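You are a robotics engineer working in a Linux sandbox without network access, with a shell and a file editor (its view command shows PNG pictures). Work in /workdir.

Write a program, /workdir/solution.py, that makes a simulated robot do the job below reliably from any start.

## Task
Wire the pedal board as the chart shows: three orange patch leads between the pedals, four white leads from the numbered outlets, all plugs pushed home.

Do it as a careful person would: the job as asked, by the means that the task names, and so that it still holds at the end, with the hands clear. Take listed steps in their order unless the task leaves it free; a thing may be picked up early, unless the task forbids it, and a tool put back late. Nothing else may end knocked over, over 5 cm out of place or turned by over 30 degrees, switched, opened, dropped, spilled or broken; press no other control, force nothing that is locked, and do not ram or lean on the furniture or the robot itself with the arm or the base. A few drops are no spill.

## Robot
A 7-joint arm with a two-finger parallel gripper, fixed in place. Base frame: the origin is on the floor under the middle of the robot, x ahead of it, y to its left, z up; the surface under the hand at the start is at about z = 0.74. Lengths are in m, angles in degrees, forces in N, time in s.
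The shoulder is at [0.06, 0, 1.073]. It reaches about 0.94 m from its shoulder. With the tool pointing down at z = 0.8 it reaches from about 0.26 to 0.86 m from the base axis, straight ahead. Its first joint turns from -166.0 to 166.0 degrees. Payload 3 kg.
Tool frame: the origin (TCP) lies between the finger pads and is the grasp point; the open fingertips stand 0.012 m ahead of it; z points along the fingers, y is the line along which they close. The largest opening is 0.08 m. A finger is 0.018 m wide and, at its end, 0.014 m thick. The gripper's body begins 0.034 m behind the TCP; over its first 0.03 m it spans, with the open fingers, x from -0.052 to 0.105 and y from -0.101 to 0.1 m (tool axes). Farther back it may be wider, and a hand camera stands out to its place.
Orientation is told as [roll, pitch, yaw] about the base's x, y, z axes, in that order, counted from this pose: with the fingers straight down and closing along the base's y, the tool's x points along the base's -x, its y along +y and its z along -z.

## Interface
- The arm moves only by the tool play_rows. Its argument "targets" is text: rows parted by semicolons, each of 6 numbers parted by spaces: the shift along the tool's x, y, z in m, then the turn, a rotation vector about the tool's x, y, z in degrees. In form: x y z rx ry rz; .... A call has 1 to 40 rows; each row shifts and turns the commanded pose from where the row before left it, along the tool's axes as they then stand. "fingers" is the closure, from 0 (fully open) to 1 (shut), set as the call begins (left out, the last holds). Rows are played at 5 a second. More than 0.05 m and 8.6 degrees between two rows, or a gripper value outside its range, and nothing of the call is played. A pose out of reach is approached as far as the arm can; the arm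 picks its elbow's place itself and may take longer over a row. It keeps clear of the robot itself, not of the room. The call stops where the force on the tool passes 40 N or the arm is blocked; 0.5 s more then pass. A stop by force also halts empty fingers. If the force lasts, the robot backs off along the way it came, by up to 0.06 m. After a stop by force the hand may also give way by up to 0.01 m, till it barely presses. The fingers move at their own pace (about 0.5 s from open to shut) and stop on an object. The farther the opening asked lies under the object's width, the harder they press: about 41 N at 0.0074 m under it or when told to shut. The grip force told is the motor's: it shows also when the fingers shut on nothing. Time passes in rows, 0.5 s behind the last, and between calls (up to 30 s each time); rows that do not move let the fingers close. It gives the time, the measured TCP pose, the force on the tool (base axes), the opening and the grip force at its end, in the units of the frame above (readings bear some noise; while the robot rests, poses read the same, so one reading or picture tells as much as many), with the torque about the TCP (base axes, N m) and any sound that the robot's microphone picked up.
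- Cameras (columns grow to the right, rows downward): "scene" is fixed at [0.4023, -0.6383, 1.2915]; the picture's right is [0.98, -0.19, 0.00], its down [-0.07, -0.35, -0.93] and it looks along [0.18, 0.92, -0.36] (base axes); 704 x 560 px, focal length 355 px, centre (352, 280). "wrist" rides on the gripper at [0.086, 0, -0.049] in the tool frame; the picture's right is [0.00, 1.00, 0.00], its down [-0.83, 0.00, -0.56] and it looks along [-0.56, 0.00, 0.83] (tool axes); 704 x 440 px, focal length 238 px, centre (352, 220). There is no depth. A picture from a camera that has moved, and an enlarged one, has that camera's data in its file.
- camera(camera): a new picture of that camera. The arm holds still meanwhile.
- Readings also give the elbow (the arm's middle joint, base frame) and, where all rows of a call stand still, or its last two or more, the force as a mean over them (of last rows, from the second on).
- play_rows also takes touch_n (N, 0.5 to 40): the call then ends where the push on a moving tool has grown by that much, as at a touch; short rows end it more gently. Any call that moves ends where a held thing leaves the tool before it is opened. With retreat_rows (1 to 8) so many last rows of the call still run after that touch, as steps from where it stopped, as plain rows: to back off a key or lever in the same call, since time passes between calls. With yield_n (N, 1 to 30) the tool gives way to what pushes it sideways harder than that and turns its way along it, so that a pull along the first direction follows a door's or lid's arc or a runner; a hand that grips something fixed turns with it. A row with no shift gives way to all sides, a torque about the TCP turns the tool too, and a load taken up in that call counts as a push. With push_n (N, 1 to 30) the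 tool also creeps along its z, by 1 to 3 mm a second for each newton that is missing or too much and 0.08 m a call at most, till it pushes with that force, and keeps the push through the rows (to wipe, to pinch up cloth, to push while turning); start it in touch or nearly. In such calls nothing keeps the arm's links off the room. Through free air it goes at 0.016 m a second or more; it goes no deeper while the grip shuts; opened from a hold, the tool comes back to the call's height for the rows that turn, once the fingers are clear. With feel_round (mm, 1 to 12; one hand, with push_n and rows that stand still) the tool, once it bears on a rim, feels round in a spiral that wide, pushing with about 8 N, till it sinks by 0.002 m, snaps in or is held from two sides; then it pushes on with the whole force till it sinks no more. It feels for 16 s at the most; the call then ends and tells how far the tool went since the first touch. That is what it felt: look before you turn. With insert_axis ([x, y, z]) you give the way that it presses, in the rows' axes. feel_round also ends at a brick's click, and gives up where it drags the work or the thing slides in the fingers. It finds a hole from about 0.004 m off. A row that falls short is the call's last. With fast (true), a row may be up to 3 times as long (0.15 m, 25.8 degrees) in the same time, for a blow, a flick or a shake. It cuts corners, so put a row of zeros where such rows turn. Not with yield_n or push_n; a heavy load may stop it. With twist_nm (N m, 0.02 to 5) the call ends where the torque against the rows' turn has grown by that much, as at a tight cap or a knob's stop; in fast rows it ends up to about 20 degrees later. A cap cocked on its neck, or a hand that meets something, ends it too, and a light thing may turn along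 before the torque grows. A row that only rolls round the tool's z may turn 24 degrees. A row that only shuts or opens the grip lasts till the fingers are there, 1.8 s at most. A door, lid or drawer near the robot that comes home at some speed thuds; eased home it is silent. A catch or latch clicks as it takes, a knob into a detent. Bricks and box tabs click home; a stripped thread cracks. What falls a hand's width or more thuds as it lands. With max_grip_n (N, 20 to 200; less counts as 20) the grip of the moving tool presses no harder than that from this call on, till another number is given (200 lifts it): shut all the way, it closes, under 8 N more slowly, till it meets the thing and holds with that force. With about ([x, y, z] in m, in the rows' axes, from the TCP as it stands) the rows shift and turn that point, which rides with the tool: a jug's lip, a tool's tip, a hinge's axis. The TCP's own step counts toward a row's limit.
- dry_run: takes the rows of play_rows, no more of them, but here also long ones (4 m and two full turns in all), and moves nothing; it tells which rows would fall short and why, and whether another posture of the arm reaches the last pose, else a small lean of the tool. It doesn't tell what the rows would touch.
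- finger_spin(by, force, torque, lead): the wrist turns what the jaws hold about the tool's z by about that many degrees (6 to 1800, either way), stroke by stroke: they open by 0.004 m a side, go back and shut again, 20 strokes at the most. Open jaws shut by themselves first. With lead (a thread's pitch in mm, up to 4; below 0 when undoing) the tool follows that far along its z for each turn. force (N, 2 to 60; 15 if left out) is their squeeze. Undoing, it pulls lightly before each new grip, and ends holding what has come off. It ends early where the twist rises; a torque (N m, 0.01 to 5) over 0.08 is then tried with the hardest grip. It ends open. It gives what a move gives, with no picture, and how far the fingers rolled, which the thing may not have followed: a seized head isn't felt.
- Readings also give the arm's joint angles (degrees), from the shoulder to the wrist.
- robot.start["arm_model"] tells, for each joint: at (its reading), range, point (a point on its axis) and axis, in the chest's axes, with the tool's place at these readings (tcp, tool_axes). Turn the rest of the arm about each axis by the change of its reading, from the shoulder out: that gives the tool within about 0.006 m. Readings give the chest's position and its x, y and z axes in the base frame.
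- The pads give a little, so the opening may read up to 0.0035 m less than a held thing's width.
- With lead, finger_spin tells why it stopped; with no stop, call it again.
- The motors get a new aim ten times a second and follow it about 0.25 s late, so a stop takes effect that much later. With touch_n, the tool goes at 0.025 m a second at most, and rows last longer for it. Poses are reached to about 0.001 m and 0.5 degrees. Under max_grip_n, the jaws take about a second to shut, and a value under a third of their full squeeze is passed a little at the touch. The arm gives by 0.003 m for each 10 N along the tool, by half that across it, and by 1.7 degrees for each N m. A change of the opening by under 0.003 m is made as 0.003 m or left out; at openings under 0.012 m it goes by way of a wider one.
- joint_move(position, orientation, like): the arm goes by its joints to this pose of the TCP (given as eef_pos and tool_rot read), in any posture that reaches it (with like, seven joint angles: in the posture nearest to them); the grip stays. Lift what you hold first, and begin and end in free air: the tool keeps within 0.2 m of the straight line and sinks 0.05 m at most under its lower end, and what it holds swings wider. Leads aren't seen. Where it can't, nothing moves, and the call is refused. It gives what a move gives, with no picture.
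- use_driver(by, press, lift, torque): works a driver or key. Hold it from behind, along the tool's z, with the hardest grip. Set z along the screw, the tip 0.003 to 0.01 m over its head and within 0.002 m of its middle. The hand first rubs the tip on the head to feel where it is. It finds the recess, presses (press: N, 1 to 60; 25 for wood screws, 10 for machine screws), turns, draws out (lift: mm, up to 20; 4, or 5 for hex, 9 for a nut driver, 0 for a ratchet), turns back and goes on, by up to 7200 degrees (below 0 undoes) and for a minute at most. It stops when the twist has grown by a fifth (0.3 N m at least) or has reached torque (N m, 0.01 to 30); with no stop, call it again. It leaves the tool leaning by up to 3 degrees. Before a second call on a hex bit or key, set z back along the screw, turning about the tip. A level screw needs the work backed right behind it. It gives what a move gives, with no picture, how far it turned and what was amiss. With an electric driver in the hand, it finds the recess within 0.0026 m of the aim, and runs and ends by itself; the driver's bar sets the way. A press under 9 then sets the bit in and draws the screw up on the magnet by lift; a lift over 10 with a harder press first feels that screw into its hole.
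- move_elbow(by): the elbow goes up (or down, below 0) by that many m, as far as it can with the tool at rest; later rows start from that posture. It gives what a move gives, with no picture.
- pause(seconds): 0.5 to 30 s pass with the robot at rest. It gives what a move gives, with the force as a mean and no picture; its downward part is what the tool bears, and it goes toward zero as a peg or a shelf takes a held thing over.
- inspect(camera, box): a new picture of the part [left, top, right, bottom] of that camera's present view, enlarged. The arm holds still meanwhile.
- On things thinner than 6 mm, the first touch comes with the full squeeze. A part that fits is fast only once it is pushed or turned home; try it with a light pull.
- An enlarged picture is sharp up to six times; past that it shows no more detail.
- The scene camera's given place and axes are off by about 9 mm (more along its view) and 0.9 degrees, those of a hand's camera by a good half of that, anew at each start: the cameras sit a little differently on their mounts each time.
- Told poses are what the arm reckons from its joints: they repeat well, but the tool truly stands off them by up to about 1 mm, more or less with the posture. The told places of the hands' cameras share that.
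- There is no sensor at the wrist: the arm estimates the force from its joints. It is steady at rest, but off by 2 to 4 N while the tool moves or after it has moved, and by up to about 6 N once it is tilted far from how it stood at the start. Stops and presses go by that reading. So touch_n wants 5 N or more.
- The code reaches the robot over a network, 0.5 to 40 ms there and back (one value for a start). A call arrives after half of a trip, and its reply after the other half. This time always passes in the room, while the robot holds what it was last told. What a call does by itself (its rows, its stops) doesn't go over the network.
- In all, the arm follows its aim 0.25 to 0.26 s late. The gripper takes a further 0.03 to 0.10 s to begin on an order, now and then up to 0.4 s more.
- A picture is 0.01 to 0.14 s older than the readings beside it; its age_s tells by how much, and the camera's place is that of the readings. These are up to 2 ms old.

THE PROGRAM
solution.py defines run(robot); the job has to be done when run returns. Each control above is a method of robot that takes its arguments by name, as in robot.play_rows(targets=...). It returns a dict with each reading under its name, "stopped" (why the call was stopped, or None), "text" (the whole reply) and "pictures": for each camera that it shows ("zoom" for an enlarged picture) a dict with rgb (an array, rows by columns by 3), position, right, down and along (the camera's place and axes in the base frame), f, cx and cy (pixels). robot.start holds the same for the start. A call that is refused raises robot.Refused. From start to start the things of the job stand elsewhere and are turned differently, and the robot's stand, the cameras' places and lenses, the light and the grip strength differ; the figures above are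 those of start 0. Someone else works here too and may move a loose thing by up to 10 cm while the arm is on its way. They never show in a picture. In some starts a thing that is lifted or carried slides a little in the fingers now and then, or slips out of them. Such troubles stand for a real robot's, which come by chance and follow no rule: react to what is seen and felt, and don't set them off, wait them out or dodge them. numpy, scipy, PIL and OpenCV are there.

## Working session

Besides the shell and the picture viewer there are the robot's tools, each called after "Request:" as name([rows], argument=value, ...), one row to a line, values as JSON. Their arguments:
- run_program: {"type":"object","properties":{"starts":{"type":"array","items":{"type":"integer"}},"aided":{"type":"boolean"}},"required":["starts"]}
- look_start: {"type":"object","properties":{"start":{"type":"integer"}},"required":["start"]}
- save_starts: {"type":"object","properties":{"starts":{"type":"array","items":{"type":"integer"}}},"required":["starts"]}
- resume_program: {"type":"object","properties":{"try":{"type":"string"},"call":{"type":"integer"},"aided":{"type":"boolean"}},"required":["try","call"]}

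Start 0 reads:
time: 0.0
eef_pos: [0.1201, 0.5394, 1.0423]
tool_rot: [0.0, 0.0, 0.0]
contact_force: [0.0, 0.0, 0.0]
moment: [0.0, 0.0, 0.0]
finger_gap: 0.0799
grip_force: 0.0
joint angles: [83.6, 0.9, 0.0, 121.9, 0.0, 57.2, 83.6]
elbow: [0.07, 0.087, 1.388]
chest position: [0.0, -0.0, 1.0729]
chest axes: [[1.0, 0.0, 0.0], [0.0, 1.0, 0.0], [0.0, 0.0, 1.0]]
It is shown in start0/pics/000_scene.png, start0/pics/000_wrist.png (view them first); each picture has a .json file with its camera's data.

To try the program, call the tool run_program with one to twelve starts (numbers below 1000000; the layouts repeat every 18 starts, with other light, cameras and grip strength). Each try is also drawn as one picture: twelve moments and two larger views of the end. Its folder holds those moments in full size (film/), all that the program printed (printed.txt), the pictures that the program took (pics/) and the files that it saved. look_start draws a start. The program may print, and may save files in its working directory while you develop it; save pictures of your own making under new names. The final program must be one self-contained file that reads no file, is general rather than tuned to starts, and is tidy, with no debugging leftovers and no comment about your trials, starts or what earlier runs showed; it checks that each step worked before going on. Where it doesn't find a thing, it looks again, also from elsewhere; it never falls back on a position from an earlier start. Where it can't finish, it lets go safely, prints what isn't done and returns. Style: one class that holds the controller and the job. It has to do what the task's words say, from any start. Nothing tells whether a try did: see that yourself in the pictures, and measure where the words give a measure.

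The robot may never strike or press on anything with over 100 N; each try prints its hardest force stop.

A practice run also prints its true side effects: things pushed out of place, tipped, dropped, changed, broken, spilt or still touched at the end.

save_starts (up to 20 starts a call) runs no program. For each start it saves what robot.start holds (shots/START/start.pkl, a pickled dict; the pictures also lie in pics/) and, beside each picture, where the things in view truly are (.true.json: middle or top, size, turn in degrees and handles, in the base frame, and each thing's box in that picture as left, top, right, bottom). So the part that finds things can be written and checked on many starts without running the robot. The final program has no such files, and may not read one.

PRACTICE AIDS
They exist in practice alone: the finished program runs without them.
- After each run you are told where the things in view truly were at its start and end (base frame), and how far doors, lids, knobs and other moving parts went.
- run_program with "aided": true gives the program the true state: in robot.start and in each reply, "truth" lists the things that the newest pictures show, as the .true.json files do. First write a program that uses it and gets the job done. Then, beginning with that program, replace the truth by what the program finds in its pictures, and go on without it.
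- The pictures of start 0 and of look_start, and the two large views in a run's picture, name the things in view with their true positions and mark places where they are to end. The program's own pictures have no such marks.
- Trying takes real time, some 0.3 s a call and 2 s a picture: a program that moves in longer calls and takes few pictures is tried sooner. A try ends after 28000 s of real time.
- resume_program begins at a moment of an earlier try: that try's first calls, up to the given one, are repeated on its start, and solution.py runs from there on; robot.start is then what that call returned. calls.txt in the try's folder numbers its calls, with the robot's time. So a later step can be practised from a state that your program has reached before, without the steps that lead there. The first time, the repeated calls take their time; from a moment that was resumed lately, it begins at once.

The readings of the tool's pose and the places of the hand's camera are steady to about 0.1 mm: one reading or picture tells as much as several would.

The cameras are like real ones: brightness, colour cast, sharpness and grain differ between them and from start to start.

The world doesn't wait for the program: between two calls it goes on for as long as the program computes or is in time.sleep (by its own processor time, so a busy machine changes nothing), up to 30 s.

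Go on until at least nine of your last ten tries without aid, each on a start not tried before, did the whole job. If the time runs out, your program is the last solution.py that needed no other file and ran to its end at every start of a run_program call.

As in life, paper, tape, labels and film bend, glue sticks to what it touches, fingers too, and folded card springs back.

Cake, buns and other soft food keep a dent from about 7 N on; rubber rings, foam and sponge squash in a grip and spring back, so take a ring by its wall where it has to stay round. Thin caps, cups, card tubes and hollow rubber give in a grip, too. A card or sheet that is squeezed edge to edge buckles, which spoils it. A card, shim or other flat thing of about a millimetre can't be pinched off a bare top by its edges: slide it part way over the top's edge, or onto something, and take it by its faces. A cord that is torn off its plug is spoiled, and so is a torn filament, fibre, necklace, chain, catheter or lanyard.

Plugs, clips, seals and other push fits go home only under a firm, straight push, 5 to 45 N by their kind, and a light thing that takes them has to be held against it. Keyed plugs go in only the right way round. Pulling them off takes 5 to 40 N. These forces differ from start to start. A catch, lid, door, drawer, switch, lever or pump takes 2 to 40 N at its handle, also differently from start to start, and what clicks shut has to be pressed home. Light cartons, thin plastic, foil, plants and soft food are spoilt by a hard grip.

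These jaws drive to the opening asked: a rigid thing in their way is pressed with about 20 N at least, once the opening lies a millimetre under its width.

```bash
cd /workdir; ls -laR . | head -50; cat start0/pics/*.json; nproc; free -g; python3 -V
```

```text
.:
total 16
drwxr-xr-x  4 agent agent 4096 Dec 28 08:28 .
drwxr-xr-x 22 root  root  4096 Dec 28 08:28 ..
drwxr-xr-x  2 agent agent 4096 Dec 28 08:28 pics
drwxr-xr-x  3 agent agent 4096 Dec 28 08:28 start0

./pics:
total 8
drwxr-xr-x 2 agent agent 4096 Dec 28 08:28 .
drwxr-xr-x 4 agent agent 4096 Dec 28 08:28 ..

./start0:
total 12
drwxr-xr-x 3 agent agent 4096 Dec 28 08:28 .
drwxr-xr-x 4 agent agent 4096 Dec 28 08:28 ..
drwxr-xr-x 2 agent agent 4096 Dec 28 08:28 pics

./start0/pics:
total 1032
drwxr-xr-x 2 agent agent   4096 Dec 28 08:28 .
drwxr-xr-x 3 agent agent   4096 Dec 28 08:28 ..
-rw-r--r-- 1 agent agent    196 Jan  1  1970 000_scene.json
-rw-r--r-- 1 agent agent 510121 Jan  1  1970 000_scene.png
-rw-r--r-- 1 agent agent    194 Jan  1  1970 000_wrist.json
-rw-r--r-- 1 agent agent 526591 Jan  1  1970 000_wrist.png
{"position": [0.4023, -0.6383, 1.2915], "right": [0.982, -0.1887, 0.0], "down": [-0.0675, -0.3514, -0.9338], "along": [0.1762, 0.917, -0.3578], "f": 354.7, "cx": 352.0, "cy": 280.0, "age_s": 0.05}{"position": [0.0346, 0.5388, 1.091], "right": [-0.0003, 1.0, 0.0002], "down": [0.8271, 0.0001, 0.5621], "along": [0.5621, 0.0004, -0.8271], "f": 238.1, "cx": 352.0, "cy": 220.0, "age_s": 0.028}2
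               total        used        free      shared  buff/cache   available
Mem:               3           0           3           0           0           3
Swap:              0           0           0
Python 3.13.15
```

View /workdir/start0/pics/000_scene.png

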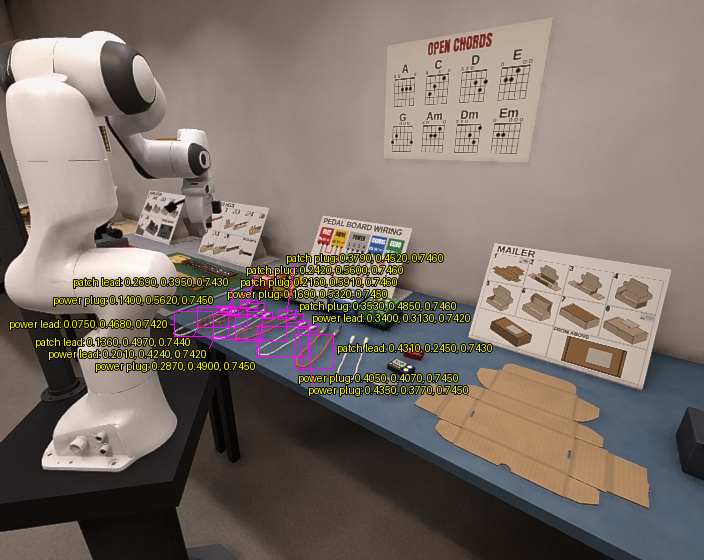

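View /workdir/start0/pics/000_wrist.png

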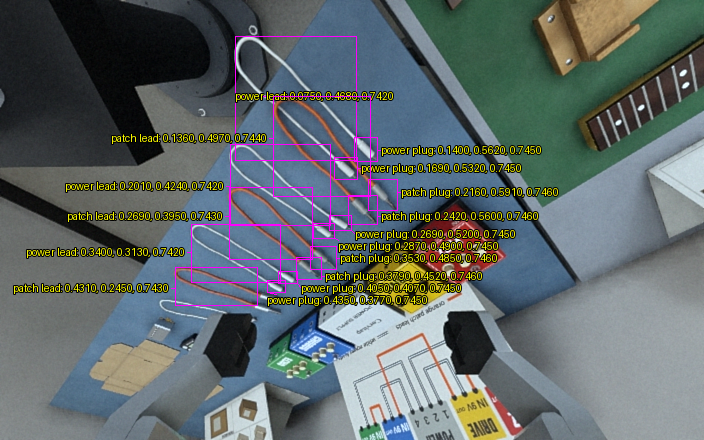

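Request:
save_starts(starts=[0,1,2,3,4,5,6,7,8,9,10,11,12,13,14,15,16,17])

```text
shots/0: start.pkl, pics/000_scene.true.json, pics/000_wrist.true.json
shots/1: start.pkl, pics/000_scene.true.json, pics/000_wrist.true.json
shots/2: start.pkl, pics/000_scene.true.json, pics/000_wrist.true.json
shots/3: start.pkl, pics/000_scene.true.json, pics/000_wrist.true.json
shots/4: start.pkl, pics/000_scene.true.json, pics/000_wrist.true.json
shots/5: start.pkl, pics/000_scene.true.json, pics/000_wrist.true.json
shots/6: start.pkl, pics/000_scene.true.json, pics/000_wrist.true.json
shots/7: start.pkl, pics/000_scene.true.json, pics/000_wrist.true.json
shots/8: start.pkl, pics/000_scene.true.json, pics/000_wrist.true.json
shots/9: start.pkl, pics/000_scene.true.json, pics/000_wrist.true.json
shots/10: start.pkl, pics/000_scene.true.json, pics/000_wrist.true.json
shots/11: start.pkl, pics/000_scene.true.json, pics/000_wrist.true.json
shots/12: start.pkl, pics/000_scene.true.json, pics/000_wrist.true.json
shots/13: start.pkl, pics/000_scene.true.json, pics/000_wrist.true.json
shots/14: start.pkl, pics/000_scene.true.json, pics/000_wrist.true.json
shots/15: start.pkl, pics/000_scene.true.json, pics/000_wrist.true.json
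shots/16: start.pkl, pics/000_scene.true.json, pics/000_wrist.true.json
shots/17: start.pkl, pics/000_scene.true.json, pics/000_wrist.true.json
```

Request:
look_start(start=1)

```text
time: 0.0
eef_pos: [-0.0361, 0.4352, 1.0569]
tool_rot: [0.0, 0.0, 0.2]
contact_force: [0.0, 0.0, 0.0]
moment: [0.0, 0.0, 0.0]
finger_gap: 0.08
grip_force: 0.1
joint angles: [55.5, -23.3, 44.2, 138.2, 18.5, 60.3, 87.7]
elbow: [-0.0269, -0.0259, 1.387]
chest position: [-0.0001, 0.0001, 1.0731]
chest axes: [[1.0, 0.0, 0.0], [0.0, 1.0, 0.0], [0.0, 0.0, 1.0]]
pictures: runs/002_start1/pics/000_scene.png, runs/002_start1/pics/000_wrist.png
```

```bash
cd /workdir; ls -R shots/0 runs; cat shots/0/pics/000_wrist.true.json; echo; cat shots/0/pics/000_scene.true.json; python3 -c "
import pickle
d=pickle.load(open('shots/0/start.pkl','rb'))
for k,v in d.items():
    if k!='pictures': print(k,':',v)
    else:
        for c,p in v.items(): print(c,{a:(b if a!='rgb' else b.shape) for a,b in p.items()})
"; pip list 2>/dev/null
```

```text
runs:
002_start1

runs/002_start1:
pics

runs/002_start1/pics:
000_scene.json
000_scene.png
000_wrist.json
000_wrist.png

shots/0:
pics
start.pkl

shots/0/pics:
000_scene.json
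000_scene.png
000_scene.true.json
000_wrist.json
000_wrist.png
000_wrist.true.json
{"time_s": 0.0, "things": [{"name": "power lead", "centre": [0.075, 0.468, 0.742], "corners": [[0.01, 0.421, 0.74], [0.033, 0.403, 0.741], [0.154, 0.517, 0.745], [0.125, 0.547, 0.745]], "top_z": 0.745, "box": [235, 36, 356, 160]}, {"name": "power plug", "centre": [0.14, 0.562, 0.745], "size": [0.011, 0.011, 0.045], "yaw": 135.0, "tilt": 90, "foot_top_z": [0.74, 0.751], "box": [354, 137, 377, 161]}, {"name": "power plug", "centre": [0.169, 0.532, 0.745], "size": [0.011, 0.011, 0.045], "yaw": 135.0, "tilt": 90, "foot_top_z": [0.74, 0.751], "box": [334, 157, 357, 179]}, {"name": "patch lead", "centre": [0.136, 0.497, 0.744], "corners": [[0.086, 0.44, 0.746], [0.215, 0.538, 0.746], [0.19, 0.569, 0.746], [0.072, 0.462, 0.745]], "top_z": 0.746, "box": [273, 96, 370, 196]}, {"name": "patch plug", "centre": [0.216, 0.591, 0.746], "size": [0.013, 0.013, 0.071], "yaw": 131.0, "tilt": 90, "foot_top_z": [0.74, 0.753], "box": [368, 179, 397, 210]}, {"name": "patch plug", "centre": [0.242, 0.56, 0.746], "size": [0.013, 0.013, 0.071], "yaw": 129.0, "tilt": 90, "foot_top_z": [0.74, 0.753], "box": [348, 195, 377, 224]}, {"name": "power lead", "centre": [0.201, 0.424, 0.742], "corners": [[0.133, 0.383, 0.742], [0.157, 0.36, 0.742], [0.272, 0.475, 0.745], [0.256, 0.503, 0.745]], "top_z": 0.745, "box": [230, 144, 330, 225]}, {"name": "power plug", "centre": [0.269, 0.52, 0.745], "size": [0.011, 0.011, 0.045], "yaw": 142.0, "tilt": 90, "foot_top_z": [0.74, 0.751], "box": [329, 215, 351, 230]}, {"name": "power plug", "centre": [0.287, 0.49, 0.745], "size": [0.011, 0.011, 0.045], "yaw": 136.0, "tilt": 90, "foot_top_z": [0.74, 0.751], "box": [313, 223, 334, 238]}, {"name": "patch lead", "centre": [0.269, 0.395, 0.743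], "corners": [[0.217, 0.341, 0.743], [0.351, 0.432, 0.746], [0.325, 0.463, 0.746], [0.203, 0.363, 0.742]], "top_z": 0.746, "box": [229, 187, 312, 259]}, {"name": "patch plug", "centre": [0.353, 0.485, 0.746], "size": [0.013, 0.013, 0.071], "yaw": 128.0, "tilt": 90, "foot_top_z": [0.74, 0.753], "box": [310, 246, 336, 269]}, {"name": "patch plug", "centre": [0.379, 0.452, 0.746], "size": [0.013, 0.013, 0.071], "yaw": 126.0, "tilt": 90, "foot_top_z": [0.74, 0.753], "box": [296, 257, 321, 279]}, {"name": "power lead", "centre": [0.34, 0.313, 0.742], "corners": [[0.274, 0.267, 0.742], [0.297, 0.248, 0.742], [0.42, 0.362, 0.745], [0.39, 0.392, 0.745]], "top_z": 0.745, "box": [191, 224, 280, 282]}, {"name": "power plug", "centre": [0.405, 0.407, 0.745], "size": [0.011, 0.011, 0.045], "yaw": 134.0, "tilt": 90, "foot_top_z": [0.74, 0.751], "box": [278, 271, 297, 283]}, {"name": "power plug", "centre": [0.435, 0.377, 0.745], "size": [0.011, 0.011, 0.045], "yaw": 134.0, "tilt": 90, "foot_top_z": [0.74, 0.751], "box": [267, 280, 285, 292]}, {"name": "patch lead", "centre": [0.431, 0.245, 0.743], "corners": [[0.382, 0.191, 0.742], [0.403, 0.175, 0.743], [0.493, 0.31, 0.746], [0.456, 0.331, 0.746]], "top_z": 0.746, "box": [175, 267, 257, 305]}]}
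{"time_s": 0.0, "things": [{"name": "power lead", "centre": [0.075, 0.468, 0.742], "corners": [[0.01, 0.421, 0.74], [0.033, 0.403, 0.741], [0.154, 0.517, 0.745], [0.125, 0.547, 0.745]], "top_z": 0.745, "box": [174, 311, 228, 336]}, {"name": "power plug", "centre": [0.14, 0.562, 0.745], "size": [0.011, 0.011, 0.045], "yaw": 135.0, "tilt": 90, "foot_top_z": [0.74, 0.751], "box": [220, 306, 231, 312]}, {"name": "power plug", "centre": [0.169, 0.532, 0.745], "size": [0.011, 0.011, 0.045], "yaw": 135.0, "tilt": 90, "foot_top_z": [0.74, 0.751], "box": [227, 309, 238, 315]}, {"name": "patch lead", "centre": [0.136, 0.497, 0.744], "corners": [[0.086, 0.44, 0.746], [0.215, 0.538, 0.746], [0.19, 0.569, 0.746], [0.072, 0.462, 0.745]], "top_z": 0.746, "box": [197, 307, 247, 327]}, {"name": "patch plug", "centre": [0.216, 0.591, 0.746], "size": [0.013, 0.013, 0.071], "yaw": 131.0, "tilt": 90, "foot_top_z": [0.74, 0.753], "box": [240, 300, 257, 308]}, {"name": "patch plug", "centre": [0.242, 0.56, 0.746], "size": [0.013, 0.013, 0.071], "yaw": 129.0, "tilt": 90, "foot_top_z": [0.74, 0.753], "box": [246, 303, 264, 311]}, {"name": "power lead", "centre": [0.201, 0.424, 0.742], "corners": [[0.133, 0.383, 0.742], [0.157, 0.36, 0.742], [0.272, 0.475, 0.745], [0.256, 0.503, 0.745]], "top_z": 0.745, "box": [213, 314, 262, 339]}, {"name": "power plug", "centre": [0.269, 0.52, 0.745], "size": [0.011, 0.011, 0.045], "yaw": 142.0, "tilt": 90, "foot_top_z": [0.74, 0.751]}, {"name": "power plug", "centre": [0.287, 0.49, 0.745], "size": [0.011, 0.011, 0.045], "yaw": 136.0, "tilt": 90, "foot_top_z": [0.74, 0.751], "box": [262, 312, 272, 318]}, {"name": "patch lead", "centre": [0.269, 0.395, 0.743], "corners": [[0.217, 0.341, 0.743], [0.351, 0.432, 0.746], [0.325, 0.463, 0.746], [0.203, 0.363, 0.742]],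 "top_z": 0.746, "box": [235, 317, 286, 341]}, {"name": "patch plug", "centre": [0.353, 0.485, 0.746], "size": [0.013, 0.013, 0.071], "yaw": 128.0, "tilt": 90, "foot_top_z": [0.74, 0.753], "box": [278, 310, 295, 319]}, {"name": "patch plug", "centre": [0.379, 0.452, 0.746], "size": [0.013, 0.013, 0.071], "yaw": 126.0, "tilt": 90, "foot_top_z": [0.74, 0.753], "box": [286, 314, 303, 322]}, {"name": "power lead", "centre": [0.34, 0.313, 0.742], "corners": [[0.274, 0.267, 0.742], [0.297, 0.248, 0.742], [0.42, 0.362, 0.745], [0.39, 0.392, 0.745]], "top_z": 0.745, "box": [257, 326, 308, 356]}, {"name": "power plug", "centre": [0.405, 0.407, 0.745], "size": [0.011, 0.011, 0.045], "yaw": 134.0, "tilt": 90, "foot_top_z": [0.74, 0.751], "box": [298, 321, 308, 328]}, {"name": "power plug", "centre": [0.435, 0.377, 0.745], "size": [0.011, 0.011, 0.045], "yaw": 134.0, "tilt": 90, "foot_top_z": [0.74, 0.751], "box": [308, 325, 317, 331]}, {"name": "patch lead", "centre": [0.431, 0.245, 0.743], "corners": [[0.382, 0.191, 0.742], [0.403, 0.175, 0.743], [0.493, 0.31, 0.746], [0.456, 0.331, 0.746]], "top_z": 0.746, "box": [295, 334, 333, 368]}]}stopped : None
text : time: 0.0
eef_pos: [0.1201, 0.5394, 1.0423]
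tool_rot: [0.0, 0.0, 0.0]
contact_force: [0.0, 0.0, 0.0]
moment: [0.0, 0.0, 0.0]
finger_gap: 0.0799
grip_force: 0.0
joint angles: [83.6, 0.9, 0.0, 121.9, 0.0, 57.2, 83.6]
elbow: [0.07, 0.087, 1.388]
chest position: [0.0, -0.0, 1.0729]
chest axes: [[1.0, 0.0, 0.0], [0.0, 1.0, 0.0], [0.0, 0.0, 1.0]]
time : 0.0
eef_pos : [0.1201, 0.5394, 1.0423]
tool_rot : [0.0, 0.0, 0.0]
contact_force : [0.0, 0.0, 0.0]
moment : [0.0, 0.0, 0.0]
finger_gap : 0.0799
grip_force : 0.0
joint angles : [83.6, 0.9, 0.0, 121.9, 0.0, 57.2, 83.6]
elbow : [0.07, 0.087, 1.388]
chest position : [0.0, -0.0, 1.0729]
chest axes : [[1.0, 0.0, 0.0], [0.0, 1.0, 0.0], [0.0, 0.0, 1.0]]
scene {'position': array([ 0.4023, -0.6383,  1.2915]), 'right': array([ 0.982 , -0.1887,  0.    ]), 'down': array([-0.0675, -0.3514, -0.9338]), 'along': array([ 0.1762,  0.917 , -0.3578]), 'f': 354.7, 'cx': 352.0, 'cy': 280.0, 'age_s': 0.05, 'rgb': (560, 704, 3)}
wrist {'position': array([0.0346, 0.5388, 1.091 ]), 'right': array([-3.e-04,  1.e+00,  2.e-04]), 'down': array([8.271e-01, 1.000e-04, 5.621e-01]), 'along': array([ 5.621e-01,  4.000e-04, -8.271e-01]), 'f': 238.1, 'cx': 352.0, 'cy': 220.0, 'age_s': 0.028, 'rgb': (440, 704, 3)}
arm_model : {'at': [83.64, 0.86, 0.01, 121.9, 0.0, 57.23, 83.62], 'range': [[-164.0, 164.0], [-99.0, 99.0], [-164.0, 164.0], [6.0, 174.0], [-164.0, 164.0], [-33.0, 179.0], [-209.0, 119.0]], 'point': [[0.06, 0.0, 0.0], [0.06, 0.0, 0.0], [0.0605, 0.0047, 0.316], [0.0697, 0.0867, 0.3147], [0.1104, 0.452, 0.1763], [0.1104, 0.452, 0.1763], [0.1201, 0.5395, 0.0694]], 'axis': [[0.0, 0.0, 1.0], [-0.9938, 0.1108, 0.0], [0.0017, 0.0149, 0.9999], [-0.9938, 0.1108, 0.0], [0.0931, 0.8358, -0.5411], [-0.9939, 0.1107, -0.0001], [0.0001, 0.0002, -1.0]], 'slides': [False, False, False, False, False, False, False], 'tcp':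 [0.1201, 0.5395, -0.0306], 'tool_axes': [[-1.0, -0.0004, -0.0001], [-0.0004, 1.0, 0.0002], [0.0001, 0.0002, -1.0]]}
```

View /workdir/runs/002_start1/pics/000_wrist.png

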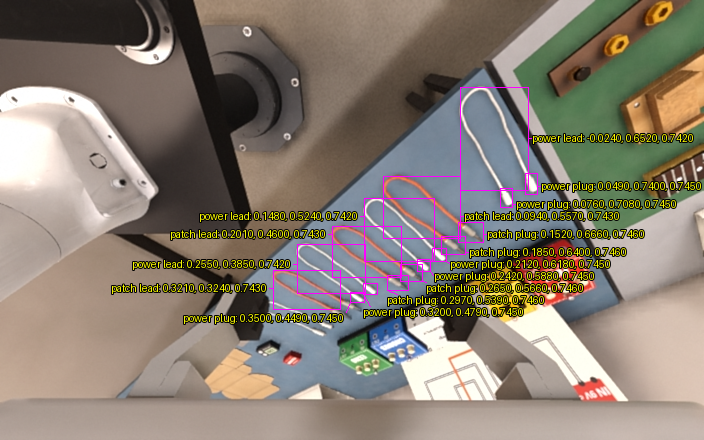

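```bash
cd /workdir; mkdir -p tmp; cat > tmp/mont.py <<'E'
import pickle,numpy as np,cv2
from PIL import Image
for cam in ['wrist','scene']:
  for g in range(3):
    ims=[]
    for s in range(g*6,g*6+6):
        d=pickle.load(open(f'shots/{s}/start.pkl','rb'))
        im=np.ascontiguousarray(d['pictures'][cam]['rgb'])
        cv2.putText(im,str(s),(10,30),0,1,(255,0,0),2)
        ims.append(im)
    H=max(i.shape[0] for i in ims);W=max(i.shape[1] for i in ims)
    M=np.zeros((H*3,W*2,3),np.uint8)
    for k,i in enumerate(ims):
        M[(k//2)*H:(k//2)*H+i.shape[0],(k%2)*W:(k%2)*W+i.shape[1]]=i
    Image.fromarray(M).save(f'tmp/m_{cam}{g}.png')
for s in range(18):
    d=pickle.load(open(f'shots/{s}/start.pkl','rb'))
    print(s,d['eef_pos'],d['tool_rot'],d['joint angles'],d['chest position'])
    for c,p in d['pictures'].items():
        print('   ',c,np.round(p['position']-(np.array(d['eef_pos']) if c=='wrist' else 0),4),p['along'],p['f'],p['cx'],p['cy'],p['rgb'].shape)
E
python3 tmp/mont.py; python3 -c "import cv2,scipy,numpy,PIL;print(cv2.__version__,scipy.__version__,numpy.__version__,PIL.__version__)"; python3 -c "import matplotlib; print(matplotlib.__version__)"; python3 -c "import skimage"; fc-list | head
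```

```text
0 [0.1201, 0.5394, 1.0423] [0.0, 0.0, 0.0] [83.6, 0.9, 0.0, 121.9, 0.0, 57.2, 83.6] [0.0, -0.0, 1.0729]
    scene [ 0.4023 -0.6383  1.2915] [ 0.1762  0.917  -0.3578] 354.7 352.0 280.0 (560, 704, 3)
    wrist [-0.0855 -0.0006  0.0487] [ 5.621e-01  4.000e-04 -8.271e-01] 238.1 352.0 220.0 (440, 704, 3)
1 [-0.0361, 0.4352, 1.0569] [0.0, 0.0, 0.2] [55.5, -23.3, 44.2, 138.2, 18.5, 60.3, 87.7] [-0.0001, 0.0001, 1.0731]
    scene [0.0502 0.6471 1.4435] [ 0.0146 -0.2236 -0.9746] 353.5 352.0 280.0 (560, 704, 3)
    wrist [-0.0861 -0.0009  0.0481] [ 5.622e-01  8.000e-04 -8.270e-01] 238.1 352.0 220.0 (440, 704, 3)
2 [0.381, 0.3003, 1.072] [0.0, -0.1, 0.1] [42.2, -18.6, 0.9, 138.5, 0.3, 60.1, 42.8] [0.0, -0.0, 1.073]
    scene [0.398  0.6449 1.4444] [-0.1545 -0.3948 -0.9057] 297.5 352.0 280.0 (560, 704, 3)
    wrist [-0.086  -0.0008  0.0485] [ 5.634e-01 -3.000e-04 -8.262e-01] 238.1 352.0 220.0 (440, 704, 3)
3 [0.203, 0.357, 1.0533] [0.1, 0.0, -0.2] [66.8, -27.7, 1.3, 149.3, 0.8, 58.4, 67.7] [-0.0, -0.0, 1.073]
    scene [ 0.3964 -0.6407  1.2881] [-0.2845  0.7298 -0.6217] 284.0 352.0 280.0 (560, 704, 3)
    wrist [-0.0865  0.0011  0.0487] [ 0.5621 -0.0021 -0.8271] 238.1 352.0 220.0 (440, 704, 3)
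4 [-0.0282, 0.4092, 1.0818] [0.0, 0.0, 0.0] [62.0, -28.8, 36.5, 140.3, 18.5, 64.8, 86.8] [0.0, 0.0001, 1.073]
    scene [0.2174 0.6464 1.4432] [-0.1904 -0.2688 -0.9442] 295.3 352.0 280.0 (560, 704, 3)
    wrist [-0.0849  0.0001  0.0486] [ 5.622e-01 -2.000e-04 -8.270e-01] 238.1 352.0 220.0 (440, 704, 3)
5 [0.3707, 0.2567, 1.1147] [0.0, 0.0, 0.0] [38.9, -27.3, 0.6, 139.7, 0.3, 67.6, 39.3] [0.0, 0.0001, 1.073]
    scene [0.4019 0.4972 1.4457] [ 0.148  -0.2145 -0.9654] 258.0 352.0 280.0 (560, 704, 3)
    wrist [-0.086  -0.0009  0.0486] [ 0.5611  0.0015 -0.8278] 238.1 352.0 220.0 (440, 704, 3)
6 [0.3367, 0.442, 1.005] [0.0, 0.0, 0.0] [56.2, 0.0, 1.7, 128.9, 0.0, 51.1, 58.0] [0.0, -0.0, 1.073]
    scene [0.0533 0.644  1.2853] [ 0.26   -0.4719 -0.8424] 276.4 352.0 280.0 (560, 704, 3)
    wrist [-0.0863 -0.001   0.0486] [ 5.608e-01 -1.000e-04 -8.279e-01] 238.1 352.0 220.0 (440, 704, 3)
7 [0.4051, 0.298, 1.0576] [0.0, 0.0, 0.0] [40.8, -14.8, 0.0, 137.0, 0.0, 57.8, 40.8] [0.0001, -0.0, 1.0729]
    scene [ 0.0578 -0.4955  1.4468] [ 0.6036  0.3477 -0.7174] 316.4 352.0 280.0 (560, 704, 3)
    wrist [-0.086  -0.0008  0.0485] [ 5.623e-01 -2.000e-04 -8.269e-01] 238.1 352.0 220.0 (440, 704, 3)
8 [0.058, 0.5018, 1.0708] [0.0, 0.0, 0.0] [65.0, -8.4, 24.4, 127.4, 4.0, 60.4, 87.2] [0.0, -0.0001, 1.073]
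    scene [0.2178 0.6471 1.4437] [-0.1712 -0.2226 -0.9598] 322.7 352.0 280.0 (560, 704, 3)
    wrist [-0.0851  0.      0.0485] [ 5.619e-01 -4.000e-04 -8.273e-01] 238.1 352.0 220.0 (440, 704, 3)
9 [0.1827, 0.3991, 1.0179] [0.0, 0.0, 0.0] [71.4, -18.6, 1.5, 147.0, 0.6, 51.6, 72.4] [-0.0, -0.0001, 1.0731]
    scene [0.2205 0.6451 1.2842] [ 0.0458 -0.3839 -0.9222] 285.6 352.0 280.0 (560, 704, 3)
    wrist [-0.085  -0.0003  0.046 ] [ 0.563   0.     -0.8265] 238.1 352.0 220.0 (440, 704, 3)
10 [0.2583, 0.3766, 1.0492] [0.0, -0.1, 0.0] [61.2, -19.6, 1.0, 143.0, 0.3, 56.6, 62.0] [0.0, -0.0001, 1.0729]
    scene [0.3986 0.6443 1.2846] [-0.1115 -0.4438 -0.8892] 235.9 352.0 280.0 (560, 704, 3)
    wrist [-0.0866 -0.0007  0.0486] [ 0.5625 -0.0014 -0.8267] 238.1 352.0 220.0 (440, 704, 3)
11 [0.4328, 0.2197, 1.0192] [0.0, 0.0, 0.0] [30.6, -16.0, -0.1, 144.3, 0.0, 51.6, 30.5] [-0.0001, -0.0001, 1.0732]
    scene [0.222  0.4936 1.2851] [ 0.1589 -0.4946 -0.8545] 235.9 352.0 280.0 (560, 704, 3)
    wrist [-0.0867  0.0003  0.0486] [ 5.623e-01  7.000e-04 -8.269e-01] 238.1 352.0 220.0 (440, 704, 3)
12 [0.1498, 0.3511, 1.0093] [0.0, 0.0, 0.0] [74.6, -28.4, 1.1, 156.8, 0.7, 51.6, 75.1] [-0.0001, -0.0003, 1.0729]
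    scene [ 0.4045 -0.4893  1.2906] [ 0.3549  0.8323 -0.4259] 300.0 352.0 280.0 (560, 704, 3)
    wrist [-0.087  -0.0007  0.0487] [ 5.616e-01  4.000e-04 -8.275e-01] 238.1 352.0 220.0 (440, 704, 3)
13 [0.3375, 0.3379, 1.1043] [0.0, 0.0, 0.0] [49.0, -20.6, 1.4, 135.4, 0.5, 65.2, 50.1] [-0.0, -0.0001, 1.073]
    scene [0.0576 0.6499 1.4457] [ 0.5917 -0.0092 -0.8061] 236.2 352.0 280.0 (560, 704, 3)
    wrist [-0.0848 -0.0006  0.0484] [ 5.617e-01  6.000e-04 -8.273e-01] 238.1 352.0 220.0 (440, 704, 3)
14 [0.0978, 0.4515, 1.0799] [0.0, 0.0, 0.0] [71.4, -17.1, 12.9, 135.4, 4.3, 61.4, 81.8] [0.0002, -0.0001, 1.073]
    scene [0.3966 0.6503 1.4437] [-0.2656  0.0277 -0.9637] 296.8 352.0 280.0 (560, 704, 3)
    wrist [-0.0862  0.0004  0.0484] [ 5.628e-01 -3.000e-04 -8.265e-01] 238.1 352.0 220.0 (440, 704, 3)
15 [-0.0434, 0.5033, 1.0905] [0.0, 0.0, 0.0] [28.5, -19.1, 67.7, 122.6, 19.4, 66.1, 86.9] [0.0001, 0.0, 1.0729]
    scene [0.2178 0.6474 1.4437] [-0.1764 -0.2034 -0.9631] 299.4 352.0 280.0 (560, 704, 3)
    wrist [-0.0853  0.0003  0.0488] [ 5.628e-01  3.000e-04 -8.266e-01] 238.1 352.0 220.0 (440, 704, 3)
16 [0.2268, 0.3649, 1.0893] [0.0, 0.0, -0.1] [64.8, -26.6, 0.6, 142.9, 0.3, 63.7, 65.2] [-0.0, -0.0, 1.0731]
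    scene [0.3981 0.6446 1.4445] [-0.1495 -0.4211 -0.8946] 351.8 352.0 280.0 (560, 704, 3)
    wrist [-0.0862  0.0006  0.0486] [ 5.636e-01 -4.000e-04 -8.261e-01] 238.1 352.0 220.0 (440, 704, 3)
17 [0.4301, 0.2243, 1.0408] [0.0, 0.0, 0.0] [29.7, -17.7, 1.5, 142.5, 0.6, 55.2, 30.8] [-0.0001, 0.0001, 1.0727]
    scene [0.2231 0.4974 1.4458] [ 0.2404 -0.2004 -0.9498] 287.4 352.0 280.0 (560, 704, 3)
    wrist [-0.0866 -0.0003  0.0484] [ 0.5633  0.0009 -0.8263] 238.1 352.0 220.0 (440, 704, 3)
4.12.0 1.16.1 2.3.5 12.3.0Traceback (most recent call last):
  File "<string>", line 1, in <module>
    import matplotlib; print(matplotlib.__version__)
    ^^^^^^^^^^^^^^^^^
ModuleNotFoundError: No module named 'matplotlib'
Traceback (most recent call last):
  File "<string>", line 1, in <module>
    import skimage
ModuleNotFoundError: No module named 'skimage'
bash: fc-list: command not found
```

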